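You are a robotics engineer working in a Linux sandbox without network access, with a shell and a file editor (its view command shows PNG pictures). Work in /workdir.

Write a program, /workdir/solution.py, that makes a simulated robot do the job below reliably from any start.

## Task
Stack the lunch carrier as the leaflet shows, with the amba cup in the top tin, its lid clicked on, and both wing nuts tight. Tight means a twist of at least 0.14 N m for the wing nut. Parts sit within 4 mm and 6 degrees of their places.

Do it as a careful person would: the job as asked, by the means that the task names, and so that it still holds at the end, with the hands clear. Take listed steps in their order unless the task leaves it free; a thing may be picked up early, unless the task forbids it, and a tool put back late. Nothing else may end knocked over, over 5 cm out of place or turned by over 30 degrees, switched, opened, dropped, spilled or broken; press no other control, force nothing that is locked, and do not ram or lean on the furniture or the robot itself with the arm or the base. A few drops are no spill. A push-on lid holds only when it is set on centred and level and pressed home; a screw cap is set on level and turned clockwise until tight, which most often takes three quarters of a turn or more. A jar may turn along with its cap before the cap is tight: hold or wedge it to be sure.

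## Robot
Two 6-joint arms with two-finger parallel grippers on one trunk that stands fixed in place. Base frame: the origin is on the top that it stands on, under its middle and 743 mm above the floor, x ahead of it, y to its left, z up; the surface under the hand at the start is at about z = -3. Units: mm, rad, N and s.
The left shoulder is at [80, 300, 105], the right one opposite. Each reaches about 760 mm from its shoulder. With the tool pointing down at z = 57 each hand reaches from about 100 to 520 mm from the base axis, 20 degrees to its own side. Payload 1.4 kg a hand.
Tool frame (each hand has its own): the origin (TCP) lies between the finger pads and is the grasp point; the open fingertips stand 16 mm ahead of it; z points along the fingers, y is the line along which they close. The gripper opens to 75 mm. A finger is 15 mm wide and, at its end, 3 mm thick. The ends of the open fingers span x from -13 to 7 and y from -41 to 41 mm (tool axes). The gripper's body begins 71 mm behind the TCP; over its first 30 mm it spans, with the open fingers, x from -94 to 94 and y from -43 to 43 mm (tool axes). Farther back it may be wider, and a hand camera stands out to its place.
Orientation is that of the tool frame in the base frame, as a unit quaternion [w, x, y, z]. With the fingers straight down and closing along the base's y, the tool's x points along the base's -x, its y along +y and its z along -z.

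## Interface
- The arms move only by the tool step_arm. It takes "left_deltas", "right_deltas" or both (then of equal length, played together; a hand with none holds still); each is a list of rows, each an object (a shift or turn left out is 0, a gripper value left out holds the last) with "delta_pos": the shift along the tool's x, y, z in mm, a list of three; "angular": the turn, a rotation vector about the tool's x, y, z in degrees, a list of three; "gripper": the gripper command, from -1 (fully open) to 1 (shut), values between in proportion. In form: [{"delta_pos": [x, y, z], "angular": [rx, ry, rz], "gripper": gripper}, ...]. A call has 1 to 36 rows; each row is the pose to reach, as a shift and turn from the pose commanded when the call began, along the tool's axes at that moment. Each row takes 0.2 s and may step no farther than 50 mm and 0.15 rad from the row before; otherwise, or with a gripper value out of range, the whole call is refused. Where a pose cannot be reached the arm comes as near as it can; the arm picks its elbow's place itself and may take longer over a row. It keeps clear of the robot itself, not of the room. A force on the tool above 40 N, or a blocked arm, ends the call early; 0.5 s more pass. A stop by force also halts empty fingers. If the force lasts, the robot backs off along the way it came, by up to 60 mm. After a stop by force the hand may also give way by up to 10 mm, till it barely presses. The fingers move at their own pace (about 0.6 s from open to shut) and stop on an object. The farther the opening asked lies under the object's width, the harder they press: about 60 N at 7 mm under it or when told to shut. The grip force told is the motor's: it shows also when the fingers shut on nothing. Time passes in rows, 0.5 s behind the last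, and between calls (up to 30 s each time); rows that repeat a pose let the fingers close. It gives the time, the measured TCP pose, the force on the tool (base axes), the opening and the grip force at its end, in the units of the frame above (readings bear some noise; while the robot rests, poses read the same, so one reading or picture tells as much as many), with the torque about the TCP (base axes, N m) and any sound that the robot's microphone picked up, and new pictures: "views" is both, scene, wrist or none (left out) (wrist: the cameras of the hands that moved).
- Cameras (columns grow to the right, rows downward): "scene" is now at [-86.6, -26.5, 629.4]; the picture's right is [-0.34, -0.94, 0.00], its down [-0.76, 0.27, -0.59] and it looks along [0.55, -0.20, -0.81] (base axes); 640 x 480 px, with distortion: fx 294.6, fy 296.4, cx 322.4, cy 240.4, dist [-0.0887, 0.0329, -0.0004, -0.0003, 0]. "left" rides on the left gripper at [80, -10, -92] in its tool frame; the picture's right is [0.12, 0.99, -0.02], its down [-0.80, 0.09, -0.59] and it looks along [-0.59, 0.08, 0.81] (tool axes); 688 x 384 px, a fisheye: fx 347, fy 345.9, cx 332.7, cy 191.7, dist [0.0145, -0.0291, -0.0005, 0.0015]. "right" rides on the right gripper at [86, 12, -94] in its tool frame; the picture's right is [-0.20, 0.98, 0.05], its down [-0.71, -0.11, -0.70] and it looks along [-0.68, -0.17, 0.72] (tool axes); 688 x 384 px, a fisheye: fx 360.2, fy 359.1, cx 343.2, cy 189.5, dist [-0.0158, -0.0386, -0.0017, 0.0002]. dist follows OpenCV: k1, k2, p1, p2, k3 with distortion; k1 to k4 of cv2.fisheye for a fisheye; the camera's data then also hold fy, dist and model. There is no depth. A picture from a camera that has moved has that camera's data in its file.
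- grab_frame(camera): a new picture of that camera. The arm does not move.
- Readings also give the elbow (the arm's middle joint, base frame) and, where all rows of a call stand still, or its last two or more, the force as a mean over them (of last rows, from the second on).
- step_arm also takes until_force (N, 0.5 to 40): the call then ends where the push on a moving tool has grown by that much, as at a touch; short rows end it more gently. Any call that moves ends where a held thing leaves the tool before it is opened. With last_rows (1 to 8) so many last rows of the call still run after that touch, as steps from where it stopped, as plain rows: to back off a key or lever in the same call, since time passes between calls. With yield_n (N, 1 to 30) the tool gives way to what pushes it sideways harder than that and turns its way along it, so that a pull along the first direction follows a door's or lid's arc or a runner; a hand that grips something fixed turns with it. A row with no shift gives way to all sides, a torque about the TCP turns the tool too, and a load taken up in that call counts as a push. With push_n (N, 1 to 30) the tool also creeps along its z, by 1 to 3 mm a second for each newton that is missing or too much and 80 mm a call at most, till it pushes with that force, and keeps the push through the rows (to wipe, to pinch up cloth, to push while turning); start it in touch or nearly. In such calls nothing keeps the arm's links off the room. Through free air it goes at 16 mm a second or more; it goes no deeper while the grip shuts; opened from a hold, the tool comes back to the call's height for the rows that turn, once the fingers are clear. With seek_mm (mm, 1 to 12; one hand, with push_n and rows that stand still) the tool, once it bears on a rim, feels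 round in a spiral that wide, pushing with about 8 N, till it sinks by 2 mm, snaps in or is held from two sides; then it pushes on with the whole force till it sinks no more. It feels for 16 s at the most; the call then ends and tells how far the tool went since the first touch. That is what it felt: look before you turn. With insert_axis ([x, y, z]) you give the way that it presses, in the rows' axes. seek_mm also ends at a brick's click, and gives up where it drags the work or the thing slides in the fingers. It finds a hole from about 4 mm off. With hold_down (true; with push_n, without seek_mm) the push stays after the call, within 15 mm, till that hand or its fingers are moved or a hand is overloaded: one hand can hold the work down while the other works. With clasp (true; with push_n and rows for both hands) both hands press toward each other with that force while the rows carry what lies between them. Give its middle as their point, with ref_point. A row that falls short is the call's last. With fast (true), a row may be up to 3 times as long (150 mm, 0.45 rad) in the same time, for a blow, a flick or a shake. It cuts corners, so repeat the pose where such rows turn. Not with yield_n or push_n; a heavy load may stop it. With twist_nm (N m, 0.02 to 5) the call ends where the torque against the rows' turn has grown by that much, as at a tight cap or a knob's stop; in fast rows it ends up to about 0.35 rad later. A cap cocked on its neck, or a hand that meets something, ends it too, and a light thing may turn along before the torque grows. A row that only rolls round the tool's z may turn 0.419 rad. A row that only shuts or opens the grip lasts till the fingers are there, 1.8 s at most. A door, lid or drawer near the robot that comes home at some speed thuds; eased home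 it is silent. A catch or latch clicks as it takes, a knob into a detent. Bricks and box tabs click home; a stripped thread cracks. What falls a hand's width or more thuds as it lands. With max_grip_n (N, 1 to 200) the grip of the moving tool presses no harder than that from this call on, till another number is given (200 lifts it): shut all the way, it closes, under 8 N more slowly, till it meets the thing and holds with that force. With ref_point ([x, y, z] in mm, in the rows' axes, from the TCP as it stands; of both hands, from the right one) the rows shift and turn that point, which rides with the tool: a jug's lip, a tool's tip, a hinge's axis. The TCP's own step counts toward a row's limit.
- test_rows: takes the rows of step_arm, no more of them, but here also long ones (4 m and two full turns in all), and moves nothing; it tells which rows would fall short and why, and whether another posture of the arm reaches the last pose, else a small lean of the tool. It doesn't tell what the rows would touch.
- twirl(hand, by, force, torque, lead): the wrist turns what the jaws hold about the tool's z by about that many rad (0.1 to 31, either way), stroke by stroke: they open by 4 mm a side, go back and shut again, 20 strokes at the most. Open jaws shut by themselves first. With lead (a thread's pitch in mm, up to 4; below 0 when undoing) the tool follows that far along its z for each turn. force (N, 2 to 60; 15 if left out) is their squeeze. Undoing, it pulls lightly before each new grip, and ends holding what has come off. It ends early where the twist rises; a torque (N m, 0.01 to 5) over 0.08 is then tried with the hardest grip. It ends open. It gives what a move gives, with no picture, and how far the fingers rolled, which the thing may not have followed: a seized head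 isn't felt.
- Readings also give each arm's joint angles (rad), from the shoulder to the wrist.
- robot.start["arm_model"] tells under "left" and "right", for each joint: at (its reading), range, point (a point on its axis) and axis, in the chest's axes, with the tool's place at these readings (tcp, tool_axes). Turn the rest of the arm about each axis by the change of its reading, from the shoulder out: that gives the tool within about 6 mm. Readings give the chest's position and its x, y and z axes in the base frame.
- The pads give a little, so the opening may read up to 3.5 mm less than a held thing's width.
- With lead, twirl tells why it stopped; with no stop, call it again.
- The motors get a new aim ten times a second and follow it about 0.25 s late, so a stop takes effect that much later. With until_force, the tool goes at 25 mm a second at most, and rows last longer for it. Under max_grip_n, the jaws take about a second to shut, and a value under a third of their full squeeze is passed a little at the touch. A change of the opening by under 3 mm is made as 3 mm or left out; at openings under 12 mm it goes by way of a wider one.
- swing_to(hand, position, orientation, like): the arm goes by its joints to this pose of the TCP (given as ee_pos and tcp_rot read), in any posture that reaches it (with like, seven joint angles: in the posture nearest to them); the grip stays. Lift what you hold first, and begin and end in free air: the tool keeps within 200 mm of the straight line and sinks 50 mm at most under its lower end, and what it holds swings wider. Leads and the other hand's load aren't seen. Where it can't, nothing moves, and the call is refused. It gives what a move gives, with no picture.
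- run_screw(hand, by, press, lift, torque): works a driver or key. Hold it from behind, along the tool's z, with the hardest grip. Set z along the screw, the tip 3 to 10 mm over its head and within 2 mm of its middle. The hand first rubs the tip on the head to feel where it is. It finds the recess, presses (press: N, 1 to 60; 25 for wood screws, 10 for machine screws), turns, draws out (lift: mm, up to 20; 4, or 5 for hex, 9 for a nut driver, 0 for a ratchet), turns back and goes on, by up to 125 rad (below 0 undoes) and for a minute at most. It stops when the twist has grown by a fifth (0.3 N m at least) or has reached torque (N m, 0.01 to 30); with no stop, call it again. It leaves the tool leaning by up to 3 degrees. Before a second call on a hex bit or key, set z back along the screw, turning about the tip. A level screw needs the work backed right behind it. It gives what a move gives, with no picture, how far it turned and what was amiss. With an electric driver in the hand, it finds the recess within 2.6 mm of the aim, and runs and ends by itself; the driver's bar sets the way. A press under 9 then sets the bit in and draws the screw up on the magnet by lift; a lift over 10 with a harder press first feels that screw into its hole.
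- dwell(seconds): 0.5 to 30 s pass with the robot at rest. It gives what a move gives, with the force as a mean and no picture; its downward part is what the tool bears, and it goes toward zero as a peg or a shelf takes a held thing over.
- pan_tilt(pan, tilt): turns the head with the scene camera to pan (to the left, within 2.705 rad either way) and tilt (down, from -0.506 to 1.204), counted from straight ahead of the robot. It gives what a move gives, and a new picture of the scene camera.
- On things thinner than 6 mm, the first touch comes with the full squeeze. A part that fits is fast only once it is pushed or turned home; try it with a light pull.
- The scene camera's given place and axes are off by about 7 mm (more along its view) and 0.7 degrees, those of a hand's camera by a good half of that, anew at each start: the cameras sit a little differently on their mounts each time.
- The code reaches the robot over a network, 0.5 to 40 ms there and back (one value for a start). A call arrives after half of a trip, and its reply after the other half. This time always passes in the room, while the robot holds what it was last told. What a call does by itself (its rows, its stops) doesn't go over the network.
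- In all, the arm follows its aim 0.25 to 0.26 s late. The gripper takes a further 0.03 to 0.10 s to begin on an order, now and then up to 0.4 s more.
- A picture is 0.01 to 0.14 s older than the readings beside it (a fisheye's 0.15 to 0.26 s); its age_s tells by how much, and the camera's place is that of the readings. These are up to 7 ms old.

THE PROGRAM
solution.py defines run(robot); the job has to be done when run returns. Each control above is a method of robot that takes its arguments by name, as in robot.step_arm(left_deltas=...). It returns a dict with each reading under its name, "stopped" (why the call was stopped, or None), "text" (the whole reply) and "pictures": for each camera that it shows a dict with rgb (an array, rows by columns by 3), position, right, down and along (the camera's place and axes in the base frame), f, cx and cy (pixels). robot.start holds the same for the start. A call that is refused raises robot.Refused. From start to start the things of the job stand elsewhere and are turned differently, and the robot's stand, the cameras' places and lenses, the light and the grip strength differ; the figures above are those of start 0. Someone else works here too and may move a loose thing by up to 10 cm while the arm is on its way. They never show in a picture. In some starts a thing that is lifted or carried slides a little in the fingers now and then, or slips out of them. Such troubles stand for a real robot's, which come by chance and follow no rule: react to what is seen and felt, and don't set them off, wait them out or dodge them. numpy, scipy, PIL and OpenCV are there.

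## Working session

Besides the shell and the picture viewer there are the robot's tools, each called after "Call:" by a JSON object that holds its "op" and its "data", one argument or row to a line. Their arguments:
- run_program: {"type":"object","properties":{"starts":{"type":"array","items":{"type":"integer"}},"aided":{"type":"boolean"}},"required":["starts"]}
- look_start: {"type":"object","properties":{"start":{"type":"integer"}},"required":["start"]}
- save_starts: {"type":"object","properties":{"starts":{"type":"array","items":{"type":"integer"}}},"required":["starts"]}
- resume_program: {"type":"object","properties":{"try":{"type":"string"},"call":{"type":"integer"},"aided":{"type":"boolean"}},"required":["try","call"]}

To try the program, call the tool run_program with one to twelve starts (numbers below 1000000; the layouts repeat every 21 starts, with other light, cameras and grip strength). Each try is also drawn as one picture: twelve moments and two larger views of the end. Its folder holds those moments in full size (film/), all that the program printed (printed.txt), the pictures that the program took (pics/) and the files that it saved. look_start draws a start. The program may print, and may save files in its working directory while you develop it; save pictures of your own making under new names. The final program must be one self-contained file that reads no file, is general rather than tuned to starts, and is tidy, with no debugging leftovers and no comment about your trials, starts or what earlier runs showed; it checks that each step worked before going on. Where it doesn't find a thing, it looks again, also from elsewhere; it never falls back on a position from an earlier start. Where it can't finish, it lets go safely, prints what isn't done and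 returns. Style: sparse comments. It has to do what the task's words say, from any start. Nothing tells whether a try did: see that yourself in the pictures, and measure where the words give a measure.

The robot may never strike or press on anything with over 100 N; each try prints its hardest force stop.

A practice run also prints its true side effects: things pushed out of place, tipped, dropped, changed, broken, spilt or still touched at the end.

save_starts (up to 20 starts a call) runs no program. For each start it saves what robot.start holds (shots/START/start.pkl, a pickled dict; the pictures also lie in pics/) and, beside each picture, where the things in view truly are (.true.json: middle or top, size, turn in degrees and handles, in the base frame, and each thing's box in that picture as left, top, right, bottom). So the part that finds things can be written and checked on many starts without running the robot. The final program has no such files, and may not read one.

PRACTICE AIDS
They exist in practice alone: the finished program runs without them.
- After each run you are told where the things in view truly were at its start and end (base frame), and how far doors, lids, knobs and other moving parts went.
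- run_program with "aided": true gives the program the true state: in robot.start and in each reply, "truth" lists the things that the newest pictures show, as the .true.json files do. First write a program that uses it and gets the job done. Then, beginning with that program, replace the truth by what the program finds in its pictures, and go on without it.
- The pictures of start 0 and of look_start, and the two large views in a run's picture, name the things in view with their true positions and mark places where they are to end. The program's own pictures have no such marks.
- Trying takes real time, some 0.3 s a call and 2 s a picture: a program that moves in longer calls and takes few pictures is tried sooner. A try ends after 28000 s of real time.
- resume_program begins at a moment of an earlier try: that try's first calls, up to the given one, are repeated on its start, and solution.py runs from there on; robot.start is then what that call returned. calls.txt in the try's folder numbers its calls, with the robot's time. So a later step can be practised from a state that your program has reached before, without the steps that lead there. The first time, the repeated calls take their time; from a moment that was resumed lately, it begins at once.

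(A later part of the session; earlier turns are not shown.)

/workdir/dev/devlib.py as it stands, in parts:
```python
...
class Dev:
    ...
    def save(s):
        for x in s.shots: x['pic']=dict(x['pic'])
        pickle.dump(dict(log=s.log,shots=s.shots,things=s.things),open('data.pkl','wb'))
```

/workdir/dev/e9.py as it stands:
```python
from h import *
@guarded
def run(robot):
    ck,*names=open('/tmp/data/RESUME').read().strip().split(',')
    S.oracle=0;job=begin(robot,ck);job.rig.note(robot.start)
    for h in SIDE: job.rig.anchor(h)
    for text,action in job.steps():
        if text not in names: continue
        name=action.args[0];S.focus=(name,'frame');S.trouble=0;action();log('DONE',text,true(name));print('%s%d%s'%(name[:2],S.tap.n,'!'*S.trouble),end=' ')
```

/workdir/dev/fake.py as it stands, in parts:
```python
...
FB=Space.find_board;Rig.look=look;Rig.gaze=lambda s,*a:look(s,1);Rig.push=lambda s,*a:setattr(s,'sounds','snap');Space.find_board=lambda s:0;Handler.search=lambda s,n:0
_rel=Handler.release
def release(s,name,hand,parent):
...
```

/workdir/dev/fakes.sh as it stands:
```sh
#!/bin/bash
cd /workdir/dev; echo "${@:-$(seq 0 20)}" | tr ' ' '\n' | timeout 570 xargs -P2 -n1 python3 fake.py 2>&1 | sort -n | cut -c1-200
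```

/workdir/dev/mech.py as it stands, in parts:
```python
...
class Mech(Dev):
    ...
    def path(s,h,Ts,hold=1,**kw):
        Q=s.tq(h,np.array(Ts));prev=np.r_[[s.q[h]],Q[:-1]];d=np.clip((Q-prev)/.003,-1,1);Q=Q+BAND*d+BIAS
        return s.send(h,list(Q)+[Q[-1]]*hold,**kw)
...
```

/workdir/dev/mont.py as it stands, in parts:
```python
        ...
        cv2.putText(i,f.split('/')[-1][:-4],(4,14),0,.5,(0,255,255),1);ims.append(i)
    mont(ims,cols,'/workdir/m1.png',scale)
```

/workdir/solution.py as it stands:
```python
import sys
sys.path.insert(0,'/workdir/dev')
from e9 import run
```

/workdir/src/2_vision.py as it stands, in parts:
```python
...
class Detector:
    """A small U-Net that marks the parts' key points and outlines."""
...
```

```bash
cd /workdir/src; cat 6_rig.py
```

```text
# Moving the arms

def parked(hand):
    return pose((250, 480 * SIDE[hand], 230), aim(0.75 * SIDE[hand], 0.6))


def lifted(hand):
    return pose((320, 300 * SIDE[hand], 290), aim(0, 1.0))


def as_rows(start, tools):
    steps = step_between(pose(), inv(start) @ tools)
    return [{"delta_pos": step[:3].tolist(), "angular": np.degrees(step[3:]).tolist()} for step in steps]


class Rig:
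    FRICTION = np.array([4, 13, 14, 14, 13, 12]) * 1e-3
    STIFFNESS = np.array([80, 80, 80, 13, 10, 10.0])
    JUMP = np.array([2.5, 3.5, 2.5, 2.2, 2.2, 3]) * 1e-3
    SUBSETS = (np.arange(64)[:, None] >> np.arange(6)) & 1

    def __init__(self, robot):
        self.robot, self.world, self.reply = robot, World(robot.start), robot.start
        self.space = Space(self.world)
        self.command = {hand: fk(hand, self.world.q[hand]) for hand in SIDE}
        self.lead = {hand: np.outer((-1, 1), self.FRICTION) for hand in SIDE}
        self.adrift, self.sounds = set(SIDE), ""

    def note(self, reply):
        self.reply = reply
        self.world.read(reply)
        self.sounds += "".join(line for line in reply["text"].splitlines() if line.startswith("heard"))
        return reply

    def heard(self, *words):
        return any(word in self.sounds for word in words)

    def look(self, *cameras):
        """Take pictures; tells how much of each part they showed."""
        views = [self.world.see(camera, self.robot.grab_frame(camera=camera)["pictures"][camera]) for camera in cameras]
        return {name: sum(view[name] for view in views) for name in PARTS}

    def gaze(self, pan, tilt):
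        reply = self.robot.pan_tilt(pan=float(np.clip(pan, -2.7, 2.7)), tilt=float(np.clip(tilt, 0.3, 1.2)))
        return self.world.see("scene", self.note(reply)["pictures"]["scene"])

    def face(self, point):
        way = point - self.world.head[:3, 3]
        return self.gaze(bearing(way), np.arctan2(-way[2], norm(way[:2])))

    def anchor(self, hand):
        """Command the pose outright: rows count from the commanded pose, which is unknown at first and after a stop."""
        q = self.world.q[hand]
        tool = self.command[hand] = fk(hand, q - self.sag(hand, q))
        orientation = np.roll(Rotation.from_matrix(tool[:3, :3]).as_quat(), 1)
        self.adrift.add(hand)
        with suppress(self.robot.Refused):
            if not self.note(self.robot.swing_to(hand=hand, position=tool[:3, 3].tolist(), orientation=orientation.tolist(),
                                                 like=list(self.reply[hand + "_joint angles"])))["stopped"]:
                self.adrift.remove(hand)

    def sag(self, hand, q):
        return gravity(hand, q, self.world.load(hand))[1] / self.STIFFNESS

    def send(self, hand, postures, gap=None, **options):
        tools = [self.command[hand]]
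        if np.isnan(postures).any():
            raise Trouble("out of reach")
        for tool in fk(hand, np.clip(postures, JOINT_LOW + 0.01, JOINT_HIGH - 0.01)):
            tools += [*straight(tools[-1], tool, 48, 0.145)]
        for first in range(1, len(tools), 36):
            part = np.array(tools[first:first + 36])
            rows = as_rows(self.command[hand], part)
            if gap is not None:
                rows[0]["gripper"] = float(np.clip(1 - 2 * gap / OPEN, -1, 1))
            reply = self.note(self.robot.step_arm(**{hand + "_deltas": rows}, **options))
            self.command[hand] = part[-1]
            if reply["stopped"] or "out of reach" in reply["text"]:
                for side in SIDE:
                    self.anchor(side)
                raise Trouble(reply["stopped"] or "the %s arm fell short" % hand)
        return self.reply

    def follow(self, hand, postures, rest=2, learn=False, **options):
        """Pass through these readings, commanding each joint ahead by what its friction takes."""
        start, lead = self.world.q[hand], self.lead[hand]
        way, reached = np.zeros(postures.shape), start
        for i, posture in enumerate(postures):
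            way[i] = np.sign(posture - reached) * (np.abs(posture - reached) > 0.0015)
            reached = np.where(way[i] != 0, posture, reached)
        commands = postures - self.sag(hand, postures) + lead.mean(0) + way * (lead[1] - lead[0]) / 2
        reply = self.send(hand, np.vstack([commands] + [commands[-1]] * rest), **options)
        if learn:
            short = np.clip(postures[-1] - self.world.q[hand], -0.012, 0.012)
            stuck = np.abs(self.world.q[hand] - start) < 0.3 * np.abs(postures[-1] - start)
            short = np.where(stuck & (way[-1] != 0), way[-1] * np.maximum(np.abs(short), 0.004), short)
            lead += short * np.where(way[-1] == [[-1], [1]], 0.6, 0.25 * (way[-1] != 0))
            lead.clip(np.outer((-2.3, -0.3), self.FRICTION), np.outer((0.3, 2.3), self.FRICTION), lead)
        return reply

    def past_slack(self, hand, postures):
        """The readings that bring the links where these would without the gears' play."""
        world = self.world
        steps = postures - world.q[hand]
        play = np.maximum(world.x[world.slot[hand, "play"]], 0)
        return postures + play * (world.slack[hand] * np.abs(np.clip(steps / 0.002, -1, 1)) + np.clip(steps / 0.002, -1, 1))

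    def slide(self, hand, tool, mm=12, rad=0.07, learn=False, start=None):
        postures = self.world.joints(hand, straight(self.world.pose(hand) if start is None else start, tool, mm, rad))
        if joint_room(postures).min() < -0.02:
            raise NoWay("out of reach")
        return self.follow(hand, self.past_slack(hand, postures), learn=learn)

    def nudge(self, hand, step, point, tolerance):
        """Make a small step about the point with as few joints as will do, since each one moves by jerks."""
        if norm(step[:3]) > 25:
            raise Trouble("things lie otherwise than expected")
        q = self.world.q[hand]
        jac, wish = self.world.jacobian(hand, point) / tolerance[:, None], step / tolerance
        used = jac * self.SUBSETS[:, None]
        moves = np.linalg.solve(used.swapaxes(1, 2) @ used + 100 * np.eye(6), (wish @ used)[..., None])[..., 0]
        cost = norm(wish - moves @ jac.T) ** 2 + self.SUBSETS @ (norm(jac.T) * self.JUMP) ** 2
        move = moves[1 + cost[1:].argmin()]
        move = np.sign(move) * np.clip(np.abs(move), 0.002, 0.1)
        return self.follow(hand, self.past_slack(hand, q + move[None]), learn=True)

    def push(self, hand, force):
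        """Bear on what the fingertips touch, by commanding each joint beyond it as far as its stiffness needs."""
        q = self.world.q[hand]
        torques = jacobian(hand, q, apply(fk(hand, q), 16 * UP))[:3].T @ force / 1e3
        goal = q + torques / self.STIFFNESS + np.tanh(torques / self.STIFFNESS / 0.02) * self.FRICTION
        return self.send(hand, np.vstack([np.linspace(ik(hand, self.command[hand]), goal, 4)[1:], goal, goal]))

    def travel(self, hand, tool, gap=None, rest=3, **options):
        pace, postures = 0.7 if self.world.held(hand) else 1.0, []
        for leg in self.space.route(hand, self.world.joints(hand, tool), gap, **options):
            tools = fk(hand, leg)
            steps = step_between(tools[:-1], tools[1:])
            rows = np.max([norm(steps[:, :3]) / 42, norm(steps[:, 3:]) / 0.13,
                           np.abs(np.diff(leg, axis=0)).max(-1) / 0.16], 0).cumsum() / pace
            marks = np.r_[np.arange(1, rows[-1] - 0.5), max(rows[-1] - 0.3, rows[-1] / 2), rows[-1]]
            postures += zip(*(np.interp(marks, np.r_[0, rows], joint) for joint in leg.T))
        self.follow(hand, np.array(postures), rest, gap=gap)
        if hand in self.adrift:
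            self.anchor(hand)

    def go_and_see(self, hand, point, *view):
        for tool in islice(self.space.viewpoints(hand, point, *view), 4):
            with suppress(NoWay):
                return self.travel(hand, tool, OPEN)
        raise NoWay("no place to look from")

    def jaws(self, hand, gap, **options):
        self.send(hand, ik(hand, self.command[hand])[None].repeat(2, 0), gap, **options)
        return self.world.gap[hand]

    def withdraw(self, hand, direction, distance=40):
        """Go straight that way, as far as there is room."""
        tool = self.world.pose(hand)
        path = straight(tool, pose(direction * max(distance, 0)) @ tool, 5, 1)
        clear = self.space.fits(hand, path, -0.01, cargo=False)
        count = np.argmin([*(clear > np.clip(clear[0], -50, 4) - 6), False])
        if count:
            self.slide(hand, path[count - 1])

    def reaches(self, hand, tool):
        """Ask the robot, which knows its own body best, about a pose a little nearer to it."""
        tool = fk(hand, self.world.joints(hand, tool))
        ways = TRUNK[:, :3] - tool[:3, 3]
        way = ways[(norm(ways) - TRUNK[:, 3]).argmin()]
        rows = as_rows(self.command[hand], pose(9 * way / norm(way)) @ tool[None])
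        return "no clear posture" not in self.robot.test_rows(**{hand + "_deltas": rows})["text"]

    def park(self, hand):
        if norm((parked(hand) - self.world.pose(hand))[:3, 3]) > 40:
            self.travel(hand, parked(hand), rest=1)

    def park_both(self):
        with suppress(Trouble):
            self.park("left")
        self.park("right")
        self.park("left")
```

```bash
cd /workdir/dev; sed -i 's/^_rel=Handler.release/World.judge_rest=lambda *a:0\n_rel=Handler.release/' fake.py; time ./fakes.sh
```

```text
0  876 picks 3 [314. -20.] 89 cpu73 
1  842 picks 1 [314.  20.] 89 cpu64 
2  853 picks 2 [358.  40.] 89 cpu70 
3  1000 picks 5 [292.  60.] 89 cpu86 
4  876 picks 2 [314.  80.] 89 cpu62 
5  876 picks 2 [314.  -0.] 89 cpu68 
6  856 picks 2 [292. -20.] 89 cpu76 
7  968 picks 5 [270.  40.] 89 cpu162 {'no free way for the right arm'}
8  896 picks 2 [314.  20.] 89 cpu61 
9  866 picks 2 [270. -40.] 89 cpu67 
10  843 picks 1 [270.  60.] 89 cpu65 
11  824 picks 0 [349. -30.] 86 cpu57 
12  853 picks 2 [336.  40.] 89 cpu74 
real	9m30.014s
user	15m35.301s
sys	1m0.245s
```

```bash
cd /workdir/dev; free -m; pkill -f fake.py; pkill -f janitor.sh; cat > janitor.sh <<'EOF'
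#!/bin/bash
while true; do
  for d in /workdir/runs/*/pics; do
    if [ -n "$(find $d -type f -cmin +4 -print -quit)" ]; then t=/tmp/data/pics/$(basename $(dirname $d)); mkdir -p $t; find $d -type f -cmin +4 -exec mv -t $t {} +; fi
  done 2>/dev/null
  sleep 60
done
EOF
nohup ./janitor.sh >/dev/null 2>&1 &
sleep 1; cd /workdir; cp dev/sol.py solution.py; python3 -c "import solution"; python3 -m pyflakes solution.py 2>&1 | head; ls runs/037_start210; head -c 600 runs/037_start210/calls.txt; du -sh /workdir
```

```text
               total        used        free      shared  buff/cache   available
Mem:            3983         390        3366          13         511        3592
Swap:              0           0           0
python3.13: No module named pyflakes
calls.txt
film
film.png
pics
printed.txt
solution.py
1 1.6 s pan_tilt
2 3.3 s pan_tilt
3 5.1 s pan_tilt
4 6.8 s pan_tilt
5 7.7 s swing_to
6 7.7 s grab_frame
7 8.6 s swing_to
8 8.6 s grab_frame
9 11.9 s step_arm
10 11.9 s grab_frame
11 15.6 s step_arm
12 15.6 s grab_frame
13 18.3 s pan_tilt
14 20.0 s pan_tilt
15 21.8 s pan_tilt
16 23.5 s pan_tilt
17 26.5 s step_arm
18 26.5 s grab_frame
19 29.4 s step_arm
20 29.4 s grab_frame
21 32.1 s pan_tilt
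22 33.8 s pan_tilt
23 35.6 s pan_tilt
24 37.3 s pan_tilt
25 41.0 s step_arm
26 41.0 s grab_frame
27 44.5 s step_arm
28 44.6 s grab_frame
29 47.5 s step_arm
30 47.5 s grab_frame
31 49.8 s pan_tilt
32 52.0 s 415M	/workdir
```

Call:
{"op": "run_program", "data": {
  "starts": [315,316,317,318,319,320,321,322,323,324,325,326],
  "aided": false
}}

```text
start 315: the program ran to its end; ended at 2267 s after 1732 calls; force stops 0; side effects: none; picture: runs/044_start315/film.png
truly, at the start (base frame, mm): carrier frame middle [389.0, -166.0, 101.0], turned -27.0 degrees; red stew tin middle [453.0, 50.0, 19.0], turned -103.0 degrees; green dolma tin middle [294.0, 18.0, 19.0], turned -83.0 degrees; blue rice tin middle [502.0, 197.0, 19.0], turned 94.0 degrees; cream salad tin middle [173.0, 193.0, 19.0], turned -84.0 degrees; amba cup middle [149.0, -530.0, 10.0], turned -32.0 degrees; steel carrier lid middle [401.0, -368.0, 11.0], turned 169.0 degrees; carrier handle middle [221.0, -268.0, 21.0], turned -104.0 degrees; yellow cup lid middle [210.0, -634.0, 2.0], turned -6.0 degrees; wing nut middle [268.0, -481.0, 3.0], turned 62.0 degrees; wing nut middle [320.0, -497.0, 3.0], turned -64.0 degrees; peg block middle [418.0, -512.0, 18.0], turned -112.0 degrees; lunch carrier leaflet middle [637.0, -207.0, 132.0], turned -85.0 degrees
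truly, at the end (base frame, mm): carrier frame middle [315.0, -2.0, 101.0], turned -90.0 degrees; red stew tin middle [315.0, -2.0, 24.0], turned -90.0 degrees; green dolma tin middle [315.0, -1.0, 64.0], turned -89.0 degrees; blue rice tin middle [315.0, -2.0, 103.0], turned 91.0 degrees; cream salad tin middle [314.0, -1.0, 143.0], turned -90.0 degrees; steel carrier lid middle [316.0, -2.0, 173.0], turned 130.0 degrees; carrier handle middle [314.0, -2.0, 211.0], turned -90.0 degrees; wing nut middle [315.0, 62.0, 202.0], turned 7.0 degrees; wing nut middle [314.0, -66.0, 202.0], turned 38.0 degrees; peg block middle [418.0, -512.0, 18.0], turned -112.0 degrees
The carrier is stacked and both wing nuts are tight.

start 316: the program ran to its end; ended at 2022 s after 1527 calls; force stops 0; side effects: none; picture: runs/044_start316/film.png
truly, at the start (base frame, mm): carrier frame middle [230.0, -228.0, 99.0], turned -165.0 degrees; red stew tin middle [410.0, -407.0, 16.0], turned -77.0 degrees; green dolma tin middle [440.0, 159.0, 16.0], turned 100.0 degrees; blue rice tin middle [49.0, -480.0, 16.0], turned -28.0 degrees; cream salad tin middle [400.0, -140.0, 16.0], turned -89.0 degrees; amba cup middle [277.0, -595.0, 7.0], turned -152.0 degrees; steel carrier lid middle [166.0, 159.0, 9.0], turned -73.0 degrees; carrier handle middle [155.0, -21.0, 19.0], turned 158.0 degrees; yellow cup lid middle [444.0, -263.0, -1.0], turned 157.0 degrees; wing nut middle [262.0, -498.0, 1.0], turned -154.0 degrees; wing nut middle [312.0, -692.0, 1.0], turned -94.0 degrees; lunch carrier leaflet middle [610.0, -185.0, 123.0], turned -98.0 degrees; peg block middle [443.0, -631.0, 5.0], turned -105.0 degrees
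truly, at the end (base frame, mm): carrier frame middle [315.0, 16.0, 99.0], turned -86.0 degrees; red stew tin middle [316.0, 16.0, 22.0], turned 94.0 degrees; green dolma tin middle [315.0, 15.0, 62.0], turned 94.0 degrees; blue rice tin middle [315.0, 15.0, 102.0], turned 95.0 degrees; cream salad tin middle [315.0, 15.0, 142.0], turned -86.0 degrees; steel carrier lid middle [316.0, 15.0, 172.0], turned -3.0 degrees; carrier handle middle [314.0, 15.0, 211.0], turned -86.0 degrees; wing nut middle [319.0, -48.0, 202.0], turned 44.0 degrees; wing nut middle [311.0, 81.0, 202.0], turned 10.0 degrees; peg block middle [443.0, -631.0, 5.0], turned -105.0 degrees
The carrier is stacked and both wing nuts are tight.

start 317: the program ran to its end; ended at 1988 s after 1536 calls; force stops 0; side effects: none; picture: runs/044_start317/film.png
truly, at the start (base frame, mm): carrier frame middle [363.0, 53.0, 94.0], turned 138.0 degrees; red stew tin middle [666.0, 464.0, 13.0], turned -147.0 degrees; green dolma tin middle [371.0, 286.0, 13.0], turned 178.0 degrees; blue rice tin middle [353.0, -160.0, 13.0], turned -134.0 degrees; cream salad tin middle [543.0, 234.0, 13.0], turned -139.0 degrees; amba cup middle [263.0, 115.0, 4.0], turned -59.0 degrees; steel carrier lid middle [233.0, -93.0, 6.0], turned -77.0 degrees; carrier handle middle [411.0, 455.0, 16.0], turned -135.0 degrees; yellow cup lid middle [192.0, 51.0, -4.0], turned 117.0 degrees; wing nut middle [48.0, -71.0, -2.0], turned 77.0 degrees; wing nut middle [196.0, -190.0, -2.0], turned -59.0 degrees; peg block middle [281.0, -349.0, 2.0], turned -127.0 degrees; lunch carrier leaflet middle [579.0, -110.0, 127.0], turned -120.0 degrees
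truly, at the end (base frame, mm): carrier frame middle [359.0, 33.0, 94.0], turned 90.0 degrees; red stew tin middle [359.0, 32.0, 19.0], turned 91.0 degrees; green dolma tin middle [358.0, 33.0, 58.0], turned 90.0 degrees; blue rice tin middle [359.0, 33.0, 96.0], turned -89.0 degrees; cream salad tin middle [359.0, 33.0, 135.0], turned 91.0 degrees; steel carrier lid middle [358.0, 31.0, 165.0], turned -159.0 degrees; carrier handle middle [358.0, 33.0, 202.0], turned -89.0 degrees; wing nut middle [359.0, -30.0, 193.0], turned 142.0 degrees; wing nut middle [358.0, 96.0, 193.0], turned 151.0 degrees; peg block middle [281.0, -349.0, 2.0], turned -127.0 degrees
The carrier is stacked and both wing nuts are tight.

start 318: the program ran to its end; ended at 2191 s after 1688 calls; force stops 0; side effects: none; picture: runs/044_start318/film.png
truly, at the start (base frame, mm): carrier frame middle [440.0, -236.0, 98.0], turned -106.0 degrees; red stew tin middle [460.0, -409.0, 13.0], turned 99.0 degrees; green dolma tin middle [384.0, -39.0, 13.0], turned -110.0 degrees; blue rice tin middle [472.0, 162.0, 13.0], turned 23.0 degrees; cream salad tin middle [138.0, 70.0, 13.0], turned -75.0 degrees; amba cup middle [347.0, -517.0, 4.0], turned 157.0 degrees; steel carrier lid middle [250.0, -122.0, 6.0], turned -96.0 degrees; carrier handle middle [244.0, -325.0, 16.0], turned 107.0 degrees; yellow cup lid middle [655.0, -697.0, -4.0], turned 33.0 degrees; wing nut middle [622.0, -646.0, -3.0], turned 176.0 degrees; wing nut middle [625.0, -437.0, -3.0], turned 27.0 degrees; peg block middle [504.0, -576.0, 12.0], turned -53.0 degrees
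truly, at the end (base frame, mm): carrier frame middle [323.0, 83.0, 98.0], turned -82.0 degrees; red stew tin middle [323.0, 82.0, 19.0], turned -82.0 degrees; green dolma tin middle [323.0, 84.0, 60.0], turned -81.0 degrees; blue rice tin middle [323.0, 84.0, 101.0], turned 99.0 degrees; cream salad tin middle [323.0, 84.0, 141.0], turned -81.0 degrees; steel carrier lid middle [324.0, 83.0, 172.0], turned -58.0 degrees; carrier handle middle [322.0, 84.0, 212.0], turned 98.0 degrees; wing nut middle [314.0, 148.0, 202.0], turned -27.0 degrees; wing nut middle [332.0, 18.0, 202.0], turned -16.0 degrees; peg block middle [504.0, -576.0, 12.0], turned -53.0 degrees
The carrier is stacked and both wing nuts are tight.

start 319: the program ran to its end; ended at 1982 s after 1502 calls; force stops 0; side effects: none; picture: runs/044_start319/film.png
truly, at the start (base frame, mm): carrier frame middle [243.0, 218.0, 98.0], turned -26.0 degrees; red stew tin middle [672.0, 532.0, 14.0], turned -119.0 degrees; green dolma tin middle [520.0, 343.0, 14.0], turned 128.0 degrees; blue rice tin middle [170.0, -13.0, 14.0], turned -148.0 degrees; cream salad tin middle [413.0, -9.0, 14.0], turned -107.0 degrees; amba cup middle [87.0, -165.0, 5.0], turned -62.0 degrees; steel carrier lid middle [401.0, 709.0, 6.0], turned 1.0 degrees; carrier handle middle [337.0, 514.0, 16.0], turned 99.0 degrees; yellow cup lid middle [284.0, -120.0, -4.0], turned -102.0 degrees; wing nut middle [334.0, -278.0, -2.0], turned 161.0 degrees; wing nut middle [255.0, -240.0, -2.0], turned 175.0 degrees; peg block middle [449.0, -218.0, 13.0], turned -151.0 degrees
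truly, at the end (base frame, mm): carrier frame middle [319.0, 80.0, 98.0], turned -84.0 degrees; red stew tin middle [319.0, 79.0, 20.0], turned 96.0 degrees; green dolma tin middle [319.0, 80.0, 60.0], turned 97.0 degrees; blue rice tin middle [319.0, 79.0, 100.0], turned -83.0 degrees; cream salad tin middle [319.0, 79.0, 141.0], turned -84.0 degrees; steel carrier lid middle [319.0, 79.0, 171.0], turned -106.0 degrees; carrier handle middle [319.0, 79.0, 210.0], turned 96.0 degrees; wing nut middle [326.0, 15.0, 201.0], turned 53.0 degrees; wing nut middle [313.0, 145.0, 201.0], turned 20.0 degrees; myrtle sprig middle [134.0, -801.0, 101.0], turned -104.0 degrees; peg block middle [449.0, -218.0, 13.0], turned -151.0 degrees; red candle middle [-12.0, -767.0, 47.0], turned -104.0 degrees; myrtle sprig middle [113.0, -884.0, 101.0], turned -104.0 degrees
The carrier is stacked and both wing nuts are tight.

start 320: the program ran to its end; ended at 1916 s after 1512 calls; force stops 0; side effects: none; picture: runs/044_start320/film.png
truly, at the start (base frame, mm): carrier frame middle [409.0, 74.0, 101.0], turned 157.0 degrees; red stew tin middle [209.0, 331.0, 16.0], turned -90.0 degrees; green dolma tin middle [404.0, -112.0, 16.0], turned 85.0 degrees; blue rice tin middle [212.0, 165.0, 16.0], turned 27.0 degrees; cream salad tin middle [384.0, 457.0, 16.0], turned -68.0 degrees; amba cup middle [546.0, -292.0, 7.0], turned 160.0 degrees; steel carrier lid middle [450.0, 240.0, 8.0], turned -126.0 degrees; carrier handle middle [546.0, 439.0, 19.0], turned -155.0 degrees; yellow cup lid middle [377.0, -378.0, -2.0], turned -106.0 degrees; wing nut middle [281.0, -230.0, 0.0], turned 149.0 degrees; wing nut middle [546.0, -192.0, 0.0], turned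 106.0 degrees; peg block middle [478.0, -265.0, 15.0], turned -113.0 degrees; lunch carrier leaflet middle [626.0, 66.0, 126.0], turned -87.0 degrees
truly, at the end (base frame, mm): carrier frame middle [318.0, -1.0, 101.0], turned 89.0 degrees; red stew tin middle [319.0, 0.0, 22.0], turned 89.0 degrees; green dolma tin middle [317.0, 0.0, 63.0], turned 89.0 degrees; blue rice tin middle [318.0, -1.0, 103.0], turned -90.0 degrees; cream salad tin middle [318.0, -1.0, 144.0], turned -90.0 degrees; steel carrier lid middle [319.0, -1.0, 175.0], turned -147.0 degrees; carrier handle middle [318.0, -1.0, 214.0], turned 90.0 degrees; wing nut middle [317.0, -66.0, 205.0], turned 113.0 degrees; wing nut middle [319.0, 65.0, 205.0], turned 90.0 degrees; peg block middle [478.0, -265.0, 15.0], turned -113.0 degrees
The carrier is stacked and both wing nuts are tight.

start 321: the program ran to its end; ended at 2334 s after 1710 calls; force stops 0; side effects: none; picture: runs/044_start321/film.png
truly, at the start (base frame, mm): carrier frame middle [284.0, 301.0, 94.0], turned 162.0 degrees; red stew tin middle [419.0, 96.0, 12.0], turned -89.0 degrees; green dolma tin middle [183.0, 516.0, 12.0], turned -126.0 degrees; blue rice tin middle [421.0, 759.0, 12.0], turned -166.0 degrees; cream salad tin middle [408.0, 503.0, 12.0], turned -103.0 degrees; amba cup middle [101.0, -155.0, 3.0], turned 60.0 degrees; steel carrier lid middle [169.0, 713.0, 5.0], turned 174.0 degrees; carrier handle middle [145.0, 65.0, 14.0], turned 166.0 degrees; yellow cup lid middle [289.0, -226.0, -5.0], turned -63.0 degrees; wing nut middle [356.0, -45.0, -3.0], turned -118.0 degrees; wing nut middle [422.0, -182.0, -3.0], turned 79.0 degrees; lunch carrier leaflet middle [630.0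, 357.0, 120.0], turned -88.0 degrees; peg block middle [474.0, -73.0, 11.0], turned -63.0 degrees
truly, at the end (base frame, mm): carrier frame middle [270.0, -9.0, 94.0], turned 85.0 degrees; red stew tin middle [270.0, -9.0, 18.0], turned -94.0 degrees; green dolma tin middle [271.0, -9.0, 57.0], turned 86.0 degrees; blue rice tin middle [270.0, -9.0, 97.0], turned 86.0 degrees; cream salad tin middle [270.0, -9.0, 136.0], turned 86.0 degrees; steel carrier lid middle [271.0, -10.0, 166.0], turned -100.0 degrees; carrier handle middle [270.0, -9.0, 204.0], turned -94.0 degrees; wing nut middle [276.0, 54.0, 195.0], turned 84.0 degrees; wing nut middle [265.0, -73.0, 195.0], turned 143.0 degrees; myrtle sprig middle [321.0, -746.0, 98.0], turned -91.0 degrees; red candle middle [171.0, -742.0, 48.0], turned -91.0 degrees; myrtle sprig middle [319.0, -830.0, 98.0], turned -91.0 degrees; red candle middle [170.0, -799.0, 48.0], turned -91.0 degrees; candle block middle [319.0, -830.0, 16.0], turned -91.0 degrees; lunch carrier leaflet middle [630.0, 357.0, 120.0], turned -88.0 degrees; candle block middle [169.0, -828.0, 6.0], turned -91.0 degrees
The carrier is stacked and both wing nuts are tight.

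start 322: the program ran to its end; ended at 2155 s after 1646 calls; force stops 0; side effects: none; picture: runs/044_start322/film.png
truly, at the start (base frame, mm): carrier frame middle [239.0, 312.0, 105.0], turned 67.0 degrees; red stew tin middle [358.0, 150.0, 20.0], turned -56.0 degrees; green dolma tin middle [2.0, 449.0, 20.0], turned 161.0 degrees; blue rice tin middle [-19.0, 650.0, 20.0], turned 64.0 degrees; cream salad tin middle [286.0, 557.0, 20.0], turned -65.0 degrees; amba cup middle [137.0, -65.0, 10.0], turned -21.0 degrees; steel carrier lid middle [67.0, 143.0, 12.0], turned -79.0 degrees; carrier handle middle [175.0, 791.0, 22.0], turned 124.0 degrees; yellow cup lid middle [260.0, -189.0, 2.0], turned 158.0 degrees; wing nut middle [268.0, 169.0, 3.0], turned 19.0 degrees; wing nut middle [276.0, -11.0, 3.0], turned 64.0 degrees; lunch carrier leaflet middle [547.0, 337.0, 134.0], turned -80.0 degrees; peg block middle [398.0, -93.0, 19.0], turned -55.0 degrees; myrtle sprig middle [445.0, -702.0, 92.0], turned -79.0 degrees
truly, at the end (base frame, mm): carrier frame middle [276.0, 35.0, 105.0], turned 87.0 degrees; red stew tin middle [276.0, 36.0, 25.0], turned 88.0 degrees; green dolma tin middle [275.0, 34.0, 67.0], turned -92.0 degrees; blue rice tin middle [276.0, 35.0, 108.0], turned -92.0 degrees; cream salad tin middle [275.0, 36.0, 149.0], turned -93.0 degrees; steel carrier lid middle [276.0, 37.0, 181.0], turned -179.0 degrees; carrier handle middle [276.0, 36.0, 221.0], turned 88.0 degrees; wing nut middle [279.0, 102.0, 211.0], turned -57.0 degrees; wing nut middle [272.0, -32.0, 211.0], turned 23.0 degrees; myrtle sprig middle [445.0, -702.0, 92.0], turned -79.0 degrees; red candle middle [298.0, -729.0, 49.0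], turned -79.0 degrees; red candle middle [308.0, -779.0, 49.0], turned -79.0 degrees; lunch carrier leaflet middle [547.0, 337.0, 134.0], turned -80.0 degrees; myrtle sprig middle [460.0, -775.0, 92.0], turned -79.0 degrees; candle block middle [313.0, -805.0, 11.0], turned -79.0 degrees; yellow candle middle [318.0, -830.0, 49.0], turned -79.0 degrees
The carrier is stacked and both wing nuts are tight.

start 323: the program ran to its end; ended at 2217 s after 1702 calls; force stops 0; side effects: none; picture: runs/044_start323/film.png
truly, at the start (base frame, mm): carrier frame middle [299.0, 106.0, 104.0], turned 175.0 degrees; red stew tin middle [536.0, 420.0, 17.0], turned -177.0 degrees; green dolma tin middle [321.0, 482.0, 17.0], turned 10.0 degrees; blue rice tin middle [211.0, -155.0, 17.0], turned -29.0 degrees; cream salad tin middle [413.0, 240.0, 17.0], turned -78.0 degrees; amba cup middle [95.0, 139.0, 8.0], turned -54.0 degrees; steel carrier lid middle [240.0, 290.0, 9.0], turned -140.0 degrees; carrier handle middle [207.0, -457.0, 20.0], turned -118.0 degrees; yellow cup lid middle [584.0, -271.0, -1.0], turned -20.0 degrees; wing nut middle [594.0, -274.0, 10.0], turned -80.0 degrees; wing nut middle [324.0, -255.0, 1.0], turned -158.0 degrees; peg block middle [355.0, -363.0, 16.0], turned -109.0 degrees; lunch carrier leaflet middle [610.0, 55.0, 134.0], turned -93.0 degrees
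truly, at the end (base frame, mm): carrier frame middle [306.0, 18.0, 104.0], turned 83.0 degrees; red stew tin middle [306.0, 18.0, 23.0], turned 84.0 degrees; green dolma tin middle [306.0, 18.0, 65.0], turned -96.0 degrees; blue rice tin middle [306.0, 18.0, 106.0], turned -96.0 degrees; cream salad tin middle [305.0, 17.0, 148.0], turned -96.0 degrees; steel carrier lid middle [305.0, 18.0, 179.0], turned -139.0 degrees; carrier handle middle [305.0, 18.0, 219.0], turned 84.0 degrees; wing nut middle [297.0, -49.0, 210.0], turned 52.0 degrees; wing nut middle [314.0, 84.0, 210.0], turned 30.0 degrees; peg block middle [355.0, -363.0, 16.0], turned -109.0 degrees
The carrier is stacked and both wing nuts are tight.

start 324: the program ran to its end; ended at 1817 s after 1436 calls; force stops 0; side effects: none; picture: runs/044_start324/film.png
truly, at the start (base frame, mm): carrier frame middle [353.0, -223.0, 101.0], turned 172.0 degrees; red stew tin middle [413.0, -51.0, 17.0], turned -95.0 degrees; green dolma tin middle [139.0, -121.0, 17.0], turned 3.0 degrees; blue rice tin middle [190.0, 79.0, 17.0], turned 176.0 degrees; cream salad tin middle [396.0, -399.0, 17.0], turned -75.0 degrees; amba cup middle [308.0, -502.0, 8.0], turned 100.0 degrees; steel carrier lid middle [204.0, -374.0, 10.0], turned -128.0 degrees; carrier handle middle [537.0, 180.0, 20.0], turned 79.0 degrees; yellow cup lid middle [181.0, -592.0, 0.0], turned -2.0 degrees; wing nut middle [216.0, -598.0, 2.0], turned -1.0 degrees; wing nut middle [471.0, -541.0, 2.0], turned 15.0 degrees; peg block middle [344.0, -626.0, 6.0], turned -109.0 degrees
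truly, at the end (base frame, mm): carrier frame middle [266.0, -35.0, 101.0], turned -92.0 degrees; red stew tin middle [267.0, -35.0, 23.0], turned -92.0 degrees; green dolma tin middle [266.0, -34.0, 63.0], turned 89.0 degrees; blue rice tin middle [266.0, -35.0, 104.0], turned 89.0 degrees; cream salad tin middle [266.0, -35.0, 144.0], turned -91.0 degrees; steel carrier lid middle [267.0, -34.0, 175.0], turned 4.0 degrees; carrier handle middle [266.0, -36.0, 213.0], turned 88.0 degrees; wing nut middle [264.0, -100.0, 204.0], turned 125.0 degrees; wing nut middle [268.0, 30.0, 204.0], turned 66.0 degrees; peg block middle [344.0, -626.0, 6.0], turned -109.0 degrees; lunch carrier leaflet middle [615.0, -279.0, 132.0], turned -94.0 degrees
The carrier is stacked and both wing nuts are tight.

start 325: the program ran to its end; ended at 1870 s after 1423 calls; force stops 0; side effects: none; picture: runs/044_start325/film.png
truly, at the start (base frame, mm): carrier frame middle [248.0, 143.0, 104.0], turned 61.0 degrees; red stew tin middle [203.0, 373.0, 21.0], turned -82.0 degrees; green dolma tin middle [379.0, 405.0, 21.0], turned -101.0 degrees; blue rice tin middle [396.0, -18.0, 21.0], turned 130.0 degrees; cream salad tin middle [123.0, -59.0, 21.0], turned -87.0 degrees; amba cup middle [295.0, -200.0, 12.0], turned 105.0 degrees; steel carrier lid middle [30.0, 512.0, 13.0], turned -2.0 degrees; carrier handle middle [311.0, 597.0, 23.0], turned -57.0 degrees; yellow cup lid middle [378.0, -329.0, 3.0], turned -159.0 degrees; wing nut middle [300.0, -261.0, 5.0], turned -38.0 degrees; wing nut middle [425.0, -118.0, 5.0], turned -176.0 degrees; peg block middle [429.0, -181.0, 9.0], turned -37.0 degrees; lunch carrier leaflet middle [572.0,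 226.0, 142.0], turned -89.0 degrees
truly, at the end (base frame, mm): carrier frame middle [265.0, 54.0, 104.0], turned 93.0 degrees; red stew tin middle [265.0, 54.0, 26.0], turned 94.0 degrees; green dolma tin middle [265.0, 54.0, 67.0], turned -86.0 degrees; blue rice tin middle [265.0, 54.0, 107.0], turned 94.0 degrees; cream salad tin middle [265.0, 54.0, 147.0], turned -87.0 degrees; steel carrier lid middle [267.0, 52.0, 177.0], turned 164.0 degrees; carrier handle middle [264.0, 54.0, 216.0], turned -87.0 degrees; wing nut middle [268.0, -11.0, 207.0], turned 113.0 degrees; wing nut middle [262.0, 119.0, 207.0], turned 82.0 degrees; myrtle sprig middle [345.0, -852.0, 107.0], turned -87.0 degrees; peg block middle [429.0, -181.0, 9.0], turned -37.0 degrees; red candle middle [196.0, -861.0, 54.0], turned -87.0 degrees; lunch carrier leaflet middle [572.0, 226.0, 142.0], turned -89.0 degrees
The carrier is stacked and both wing nuts are tight.

start 326: the program ran to its end; ended at 1816 s after 1412 calls; force stops 0; side effects: none; picture: runs/044_start326/film.png
truly, at the start (base frame, mm): carrier frame middle [349.0, -30.0, 98.0], turned 86.0 degrees; red stew tin middle [382.0, -327.0, 13.0], turned -72.0 degrees; green dolma tin middle [122.0, 139.0, 13.0], turned 2.0 degrees; blue rice tin middle [473.0, 108.0, 13.0], turned -86.0 degrees; cream salad tin middle [300.0, 454.0, 13.0], turned -62.0 degrees; amba cup middle [203.0, -335.0, 4.0], turned -98.0 degrees; steel carrier lid middle [481.0, -141.0, 6.0], turned -111.0 degrees; carrier handle middle [312.0, 280.0, 16.0], turned 20.0 degrees; yellow cup lid middle [451.0, -547.0, -4.0], turned -27.0 degrees; wing nut middle [322.0, -182.0, -2.0], turned 63.0 degrees; wing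 nut middle [269.0, -429.0, -2.0], turned 46.0 degrees; peg block middle [559.0, -332.0, 2.0], turned -40.0 degrees; lunch carrier leaflet middle [668.0, -17.0, 115.0], turned -77.0 degrees
truly, at the end (base frame, mm): carrier frame middle [346.0, -31.0, 98.0], turned 83.0 degrees; red stew tin middle [347.0, -30.0, 19.0], turned 83.0 degrees; green dolma tin middle [346.0, -31.0, 60.0], turned -96.0 degrees; blue rice tin middle [346.0, -32.0, 100.0], turned -96.0 degrees; cream salad tin middle [346.0, -32.0, 141.0], turned -96.0 degrees; steel carrier lid middle [347.0, -32.0, 172.0], turned -84.0 degrees; carrier handle middle [346.0, -32.0, 211.0], turned 84.0 degrees; wing nut middle [338.0, -96.0, 202.0], turned -55.0 degrees; wing nut middle [354.0, 34.0, 201.0], turned -73.0 degrees; peg block middle [559.0, -332.0, 2.0], turned -40.0 degrees
The carrier is stacked and both wing nuts are tight.
```

```bash
cd /workdir; cp solution.py dev/fallback_044.py; ls /tmp/data/pics; ls /tmp/data/pics/044_start315 | head -6; ls /tmp/data/pics/044_start315 | wc -l; cat /tmp/data/pics/044_start315/$(ls /tmp/data/pics/044_start315 | grep json | sed -n 30p); ls runs/044_start315/film; awk '{print $4,$5,$6,$7,$8}' runs/044_start315/calls.txt | sort | uniq -c; du -sh /tmp/data/pics; cat src/2_vision.py | sed -n 1,30p
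```

```text
044_start315
044_start316
044_start317
044_start318
044_start319
044_start320
044_start321
044_start322
044_start323
044_start324
044_start325
044_start326
000_left.json
000_left.png
000_right.json
000_right.png
000_scene.json
000_scene.png
1426
{"position": [388.2, -71.5, 110.9], "right": [-0.9466, -0.3025, 0.1115], "down": [-0.0088, 0.37, 0.929], "along": [-0.3223, 0.8784, -0.3528], "f": 366.4, "cx": 353.0, "cy": 182.7, "fy": 365.3, "dist": [-0.0232, -0.0443, -0.0004, 0.001], "model": "fisheye", "age_s": 0.195}00_0s.png
01_106s.png
02_265s.png
03_410s.png
04_575s.png
05_689s.png
06_940s.png
07_1290s.png
08_1501s.png
09_1686s.png
10_2072s.png
11_2267s.png
    667 grab_frame    
     52 pan_tilt    
    995 step_arm    
      4 swing_to    
     14 test_rows    
2.7G	/tmp/data/pics
# Cameras and the detector

TINS = ("red", "green", "blue", "cream")
POINT_CLASSES = TINS + ("ear", "tip", "foot", "frame", "knob", "eye", "gripend", "grip", "cup", "cap", "well",
                        "nut", "wing", "hub", "finger", "block", "corner")
CLASSES = POINT_CLASSES + ("rim", "rod", "plate", "cuprim", "capedge", "board")


class Lens:
    def __init__(self, picture):
        self.focal = np.array([picture["f"], picture["fy"]])
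        self.centre = np.array([picture["cx"], picture["cy"]])
        self.dist = picture["dist"]
        self.fisheye = picture["model"] == "fisheye"
        self.size = np.array(picture["rgb"].shape[1::-1])

    def pixel(self, p):
        k = self.dist
        if self.fisheye:
            r = norm(p[..., :2]) + 1e-9
            angle = np.arctan2(r, p[..., 2])
            u = np.minimum(angle, 1.3) ** 2
            flat = p[..., :2] * (angle * np.polyval([*k[3::-1], 1], u) / r)[..., None]
        else:
            x, y = np.moveaxis(p[..., :2] / np.maximum(p[..., 2:], 1e-3), -1, 0)
            u = np.minimum(x * x + y * y, 4)
            g = np.polyval([k[4], k[1], k[0], 1], u)
            flat = np.stack([x * g + 2 * k[2] * x * y + k[3] * (u + 2 * x * x),
                             y * g + 2 * k[3] * x * y + k[2] * (u + 2 * y * y)], -1)
        return flat * self.focal + self.centre
```

View /workdir/runs/044_start315/film.png

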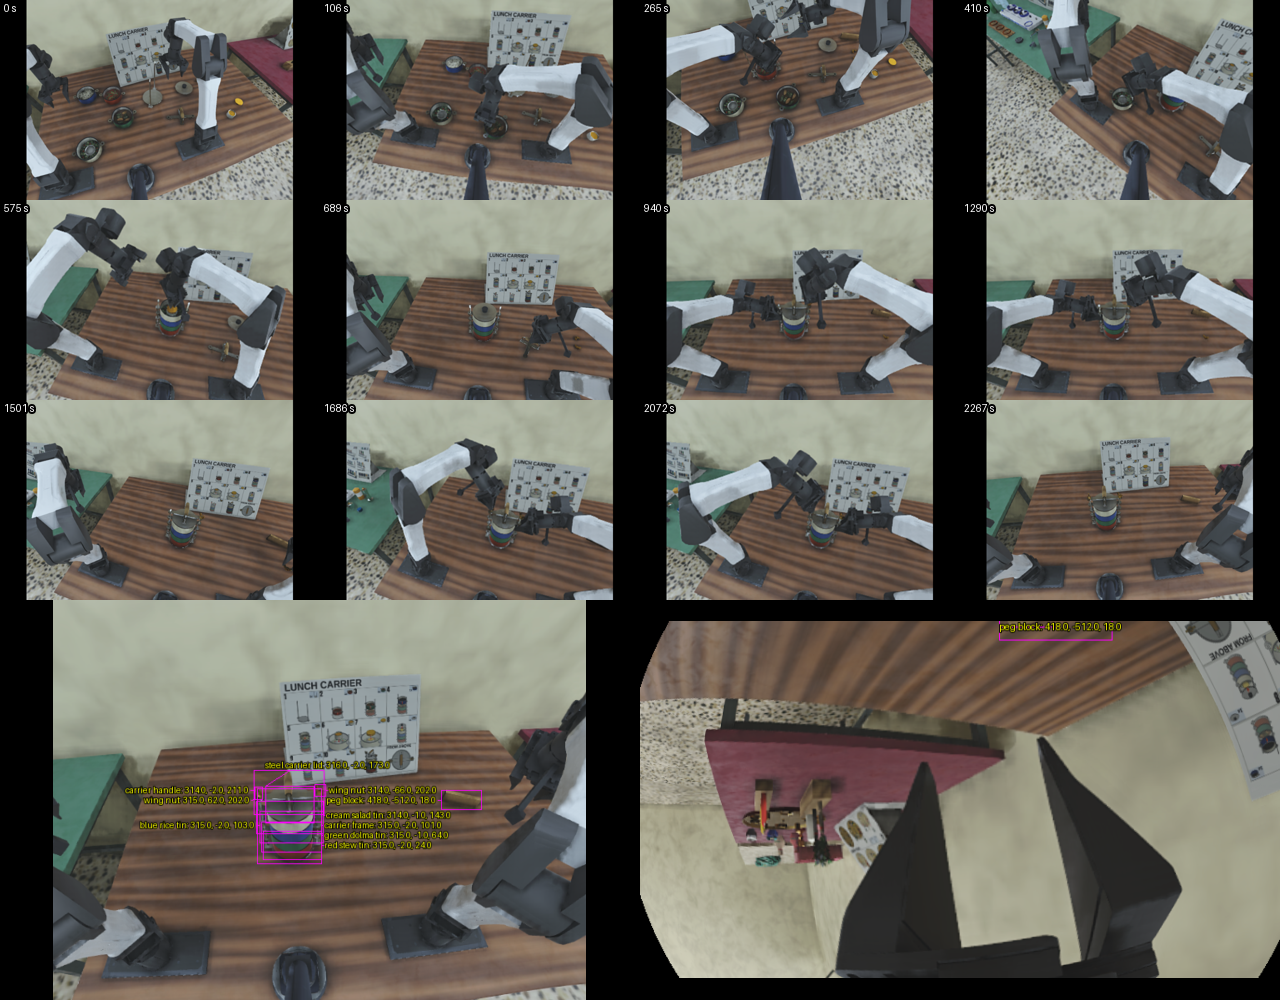

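```bash
cd /workdir/dev; cat > capcheck.py <<'EOF'
"""capcheck.py RUN -> m1.png: last close views of the capped cup, and of the finished nuts"""
import sys,glob,os,numpy as np
from PIL import Image,ImageDraw
from sol import Detector,CLASSES
D=Detector();tiles=[]
for d in sorted(glob.glob('/tmp/data/pics/%s_*'%sys.argv[1])):
    fs=sorted([f for f in glob.glob(d+'/*.png')+glob.glob('/workdir/runs/'+os.path.basename(d)+'/pics/*.png') if 'scene' not in f],key=lambda f:int(os.path.basename(f).split('_')[0]))
    hits=[]
    for f in fs[int(len(fs)*.6):60:-1]:
        im=Image.open(f).convert('RGB');a=np.asarray(im);s=a[::3,::3].astype(float)
        if ((s[...,0]>90)&(s[...,2]<.42*s[...,1])&(s[...,1]>.6*s[...,0])).sum()<120: continue
        F=D(a,True);c=F[(F[:,0]==CLASSES.index('cap'))&(F[:,3]>.5)]
        if len(c): hits.append((f,im,c[0,1:3]))
        if len(hits)==4: break
    for f,im,(u,v) in (hits[-1],hits[0]):
        t=im.crop((int(u-130),int(v-115),int(u+130),int(v+115))).resize((230,204));ImageDraw.Draw(t).text((3,3),d[-3:]+' '+os.path.basename(f),fill=(0,255,255));tiles.append(t)
M=Image.new('RGB',(230*6,204*((len(tiles)+5)//6)))
for i,t in enumerate(tiles): M.paste(t,(230*(i%6),204*(i//6)))
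M.save('/workdir/m1.png')
EOF
time python3 capcheck.py 044
```

```text
real	0m25.162s
user	0m29.364s
sys	0m0.993s
```

View /workdir/m1.png

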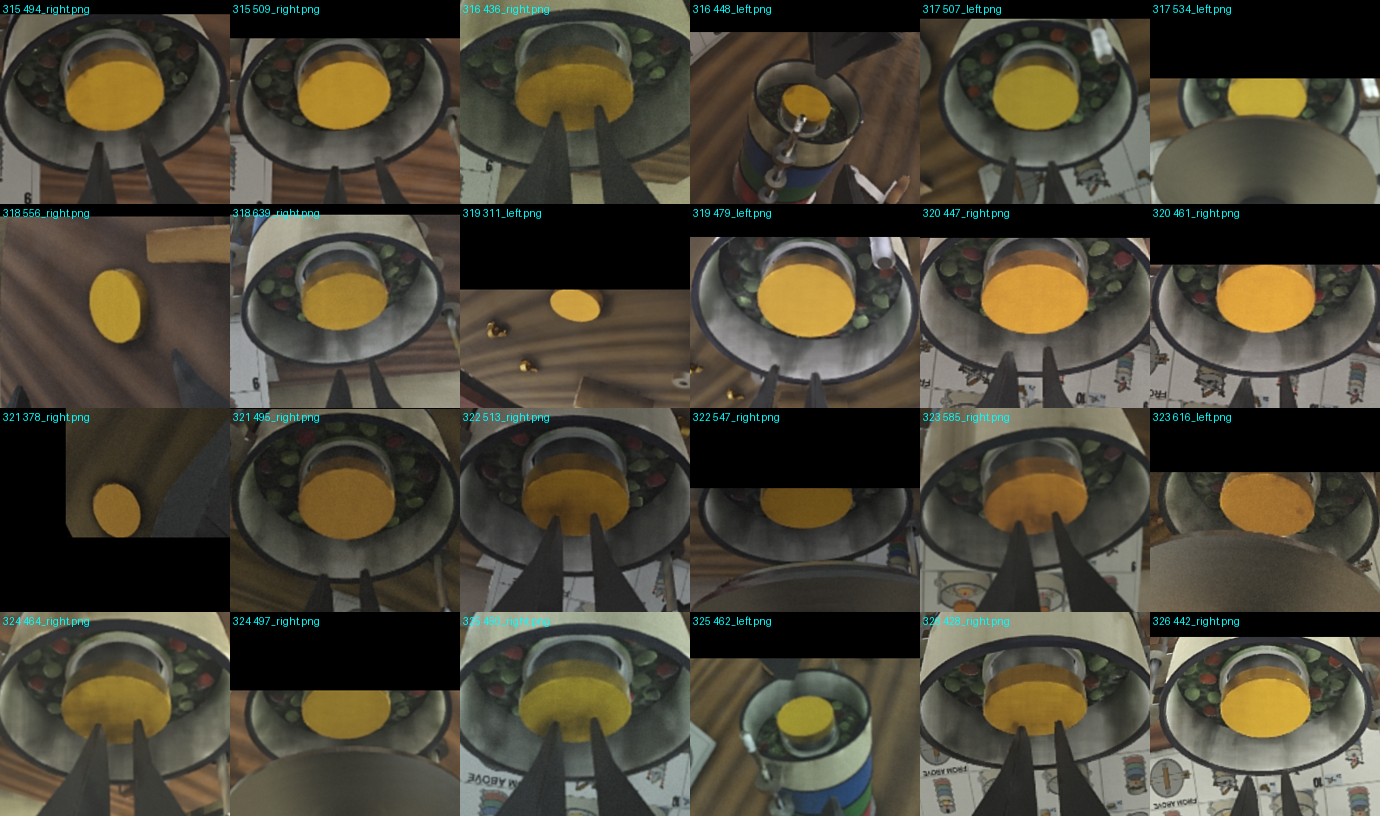

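```bash
cd /workdir/dev; cat > retries.py <<'EOF'
"""retries.py RUN: recoveries (head sweeps after the survey) from calls.txt"""
import sys,glob,itertools
def sweeps(d):
    C=[l.split() for l in open(d+'/calls.txt')];o=[]
    for k,g in itertools.groupby(C,key=lambda c:c[3]):
        g=list(g)
        if k=='pan_tilt' and len(g)>=4 and int(g[0][0])>26: o.append((int(g[0][0]),int(float(g[0][1])),len(g)))
    return o,[(int(c[0]),int(float(c[1]))) for c in C if c[3]=='swing_to' and int(c[0])>8][::2]
if __name__=='__main__':
    for d in sorted(glob.glob('/workdir/runs/%s_*'%sys.argv[1])): print(d[-3:],*sweeps(d))
EOF
python3 retries.py 044; ls /tmp/data/pics/044_start315/*.png | xargs -n1 basename | sort -n | sed -n '1,30p' | tr '\n' ' '; ls /tmp/data/pics/044_start315/*.png | xargs -n1 basename | sort -n | tail -2
```

```text
315 [(86, 148, 5)] [(81, 137)]
316 [] []
317 [(154, 211, 9)] []
318 [(422, 488, 5), (1249, 1583, 5)] []
319 [(556, 652, 5), (1039, 1329, 5)] []
320 [] []
321 [(495, 610, 5), (1145, 1534, 5), (1184, 1598, 5)] [(490, 601)]
322 [] []
323 [(700, 809, 5)] []
324 [(559, 630, 5)] []
325 [(464, 524, 5), (576, 657, 9)] [(459, 516)]
326 [(38, 72, 5), (485, 548, 5)] [(480, 538)]
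000_left.png 000_right.png 000_scene.png 001_scene.png 002_scene.png 003_scene.png 004_scene.png 006_left.png 008_right.png 010_left.png 013_right.png 014_scene.png 015_scene.png 016_scene.png 017_scene.png 019_left.png 022_right.png 023_scene.png 024_scene.png 025_scene.png 026_scene.png 028_right.png 031_right.png 033_right.png 036_right.png 038_right.png 039_scene.png 040_scene.png 046_right.png 049_right.png 1772_right.png
1777_scene.png
```

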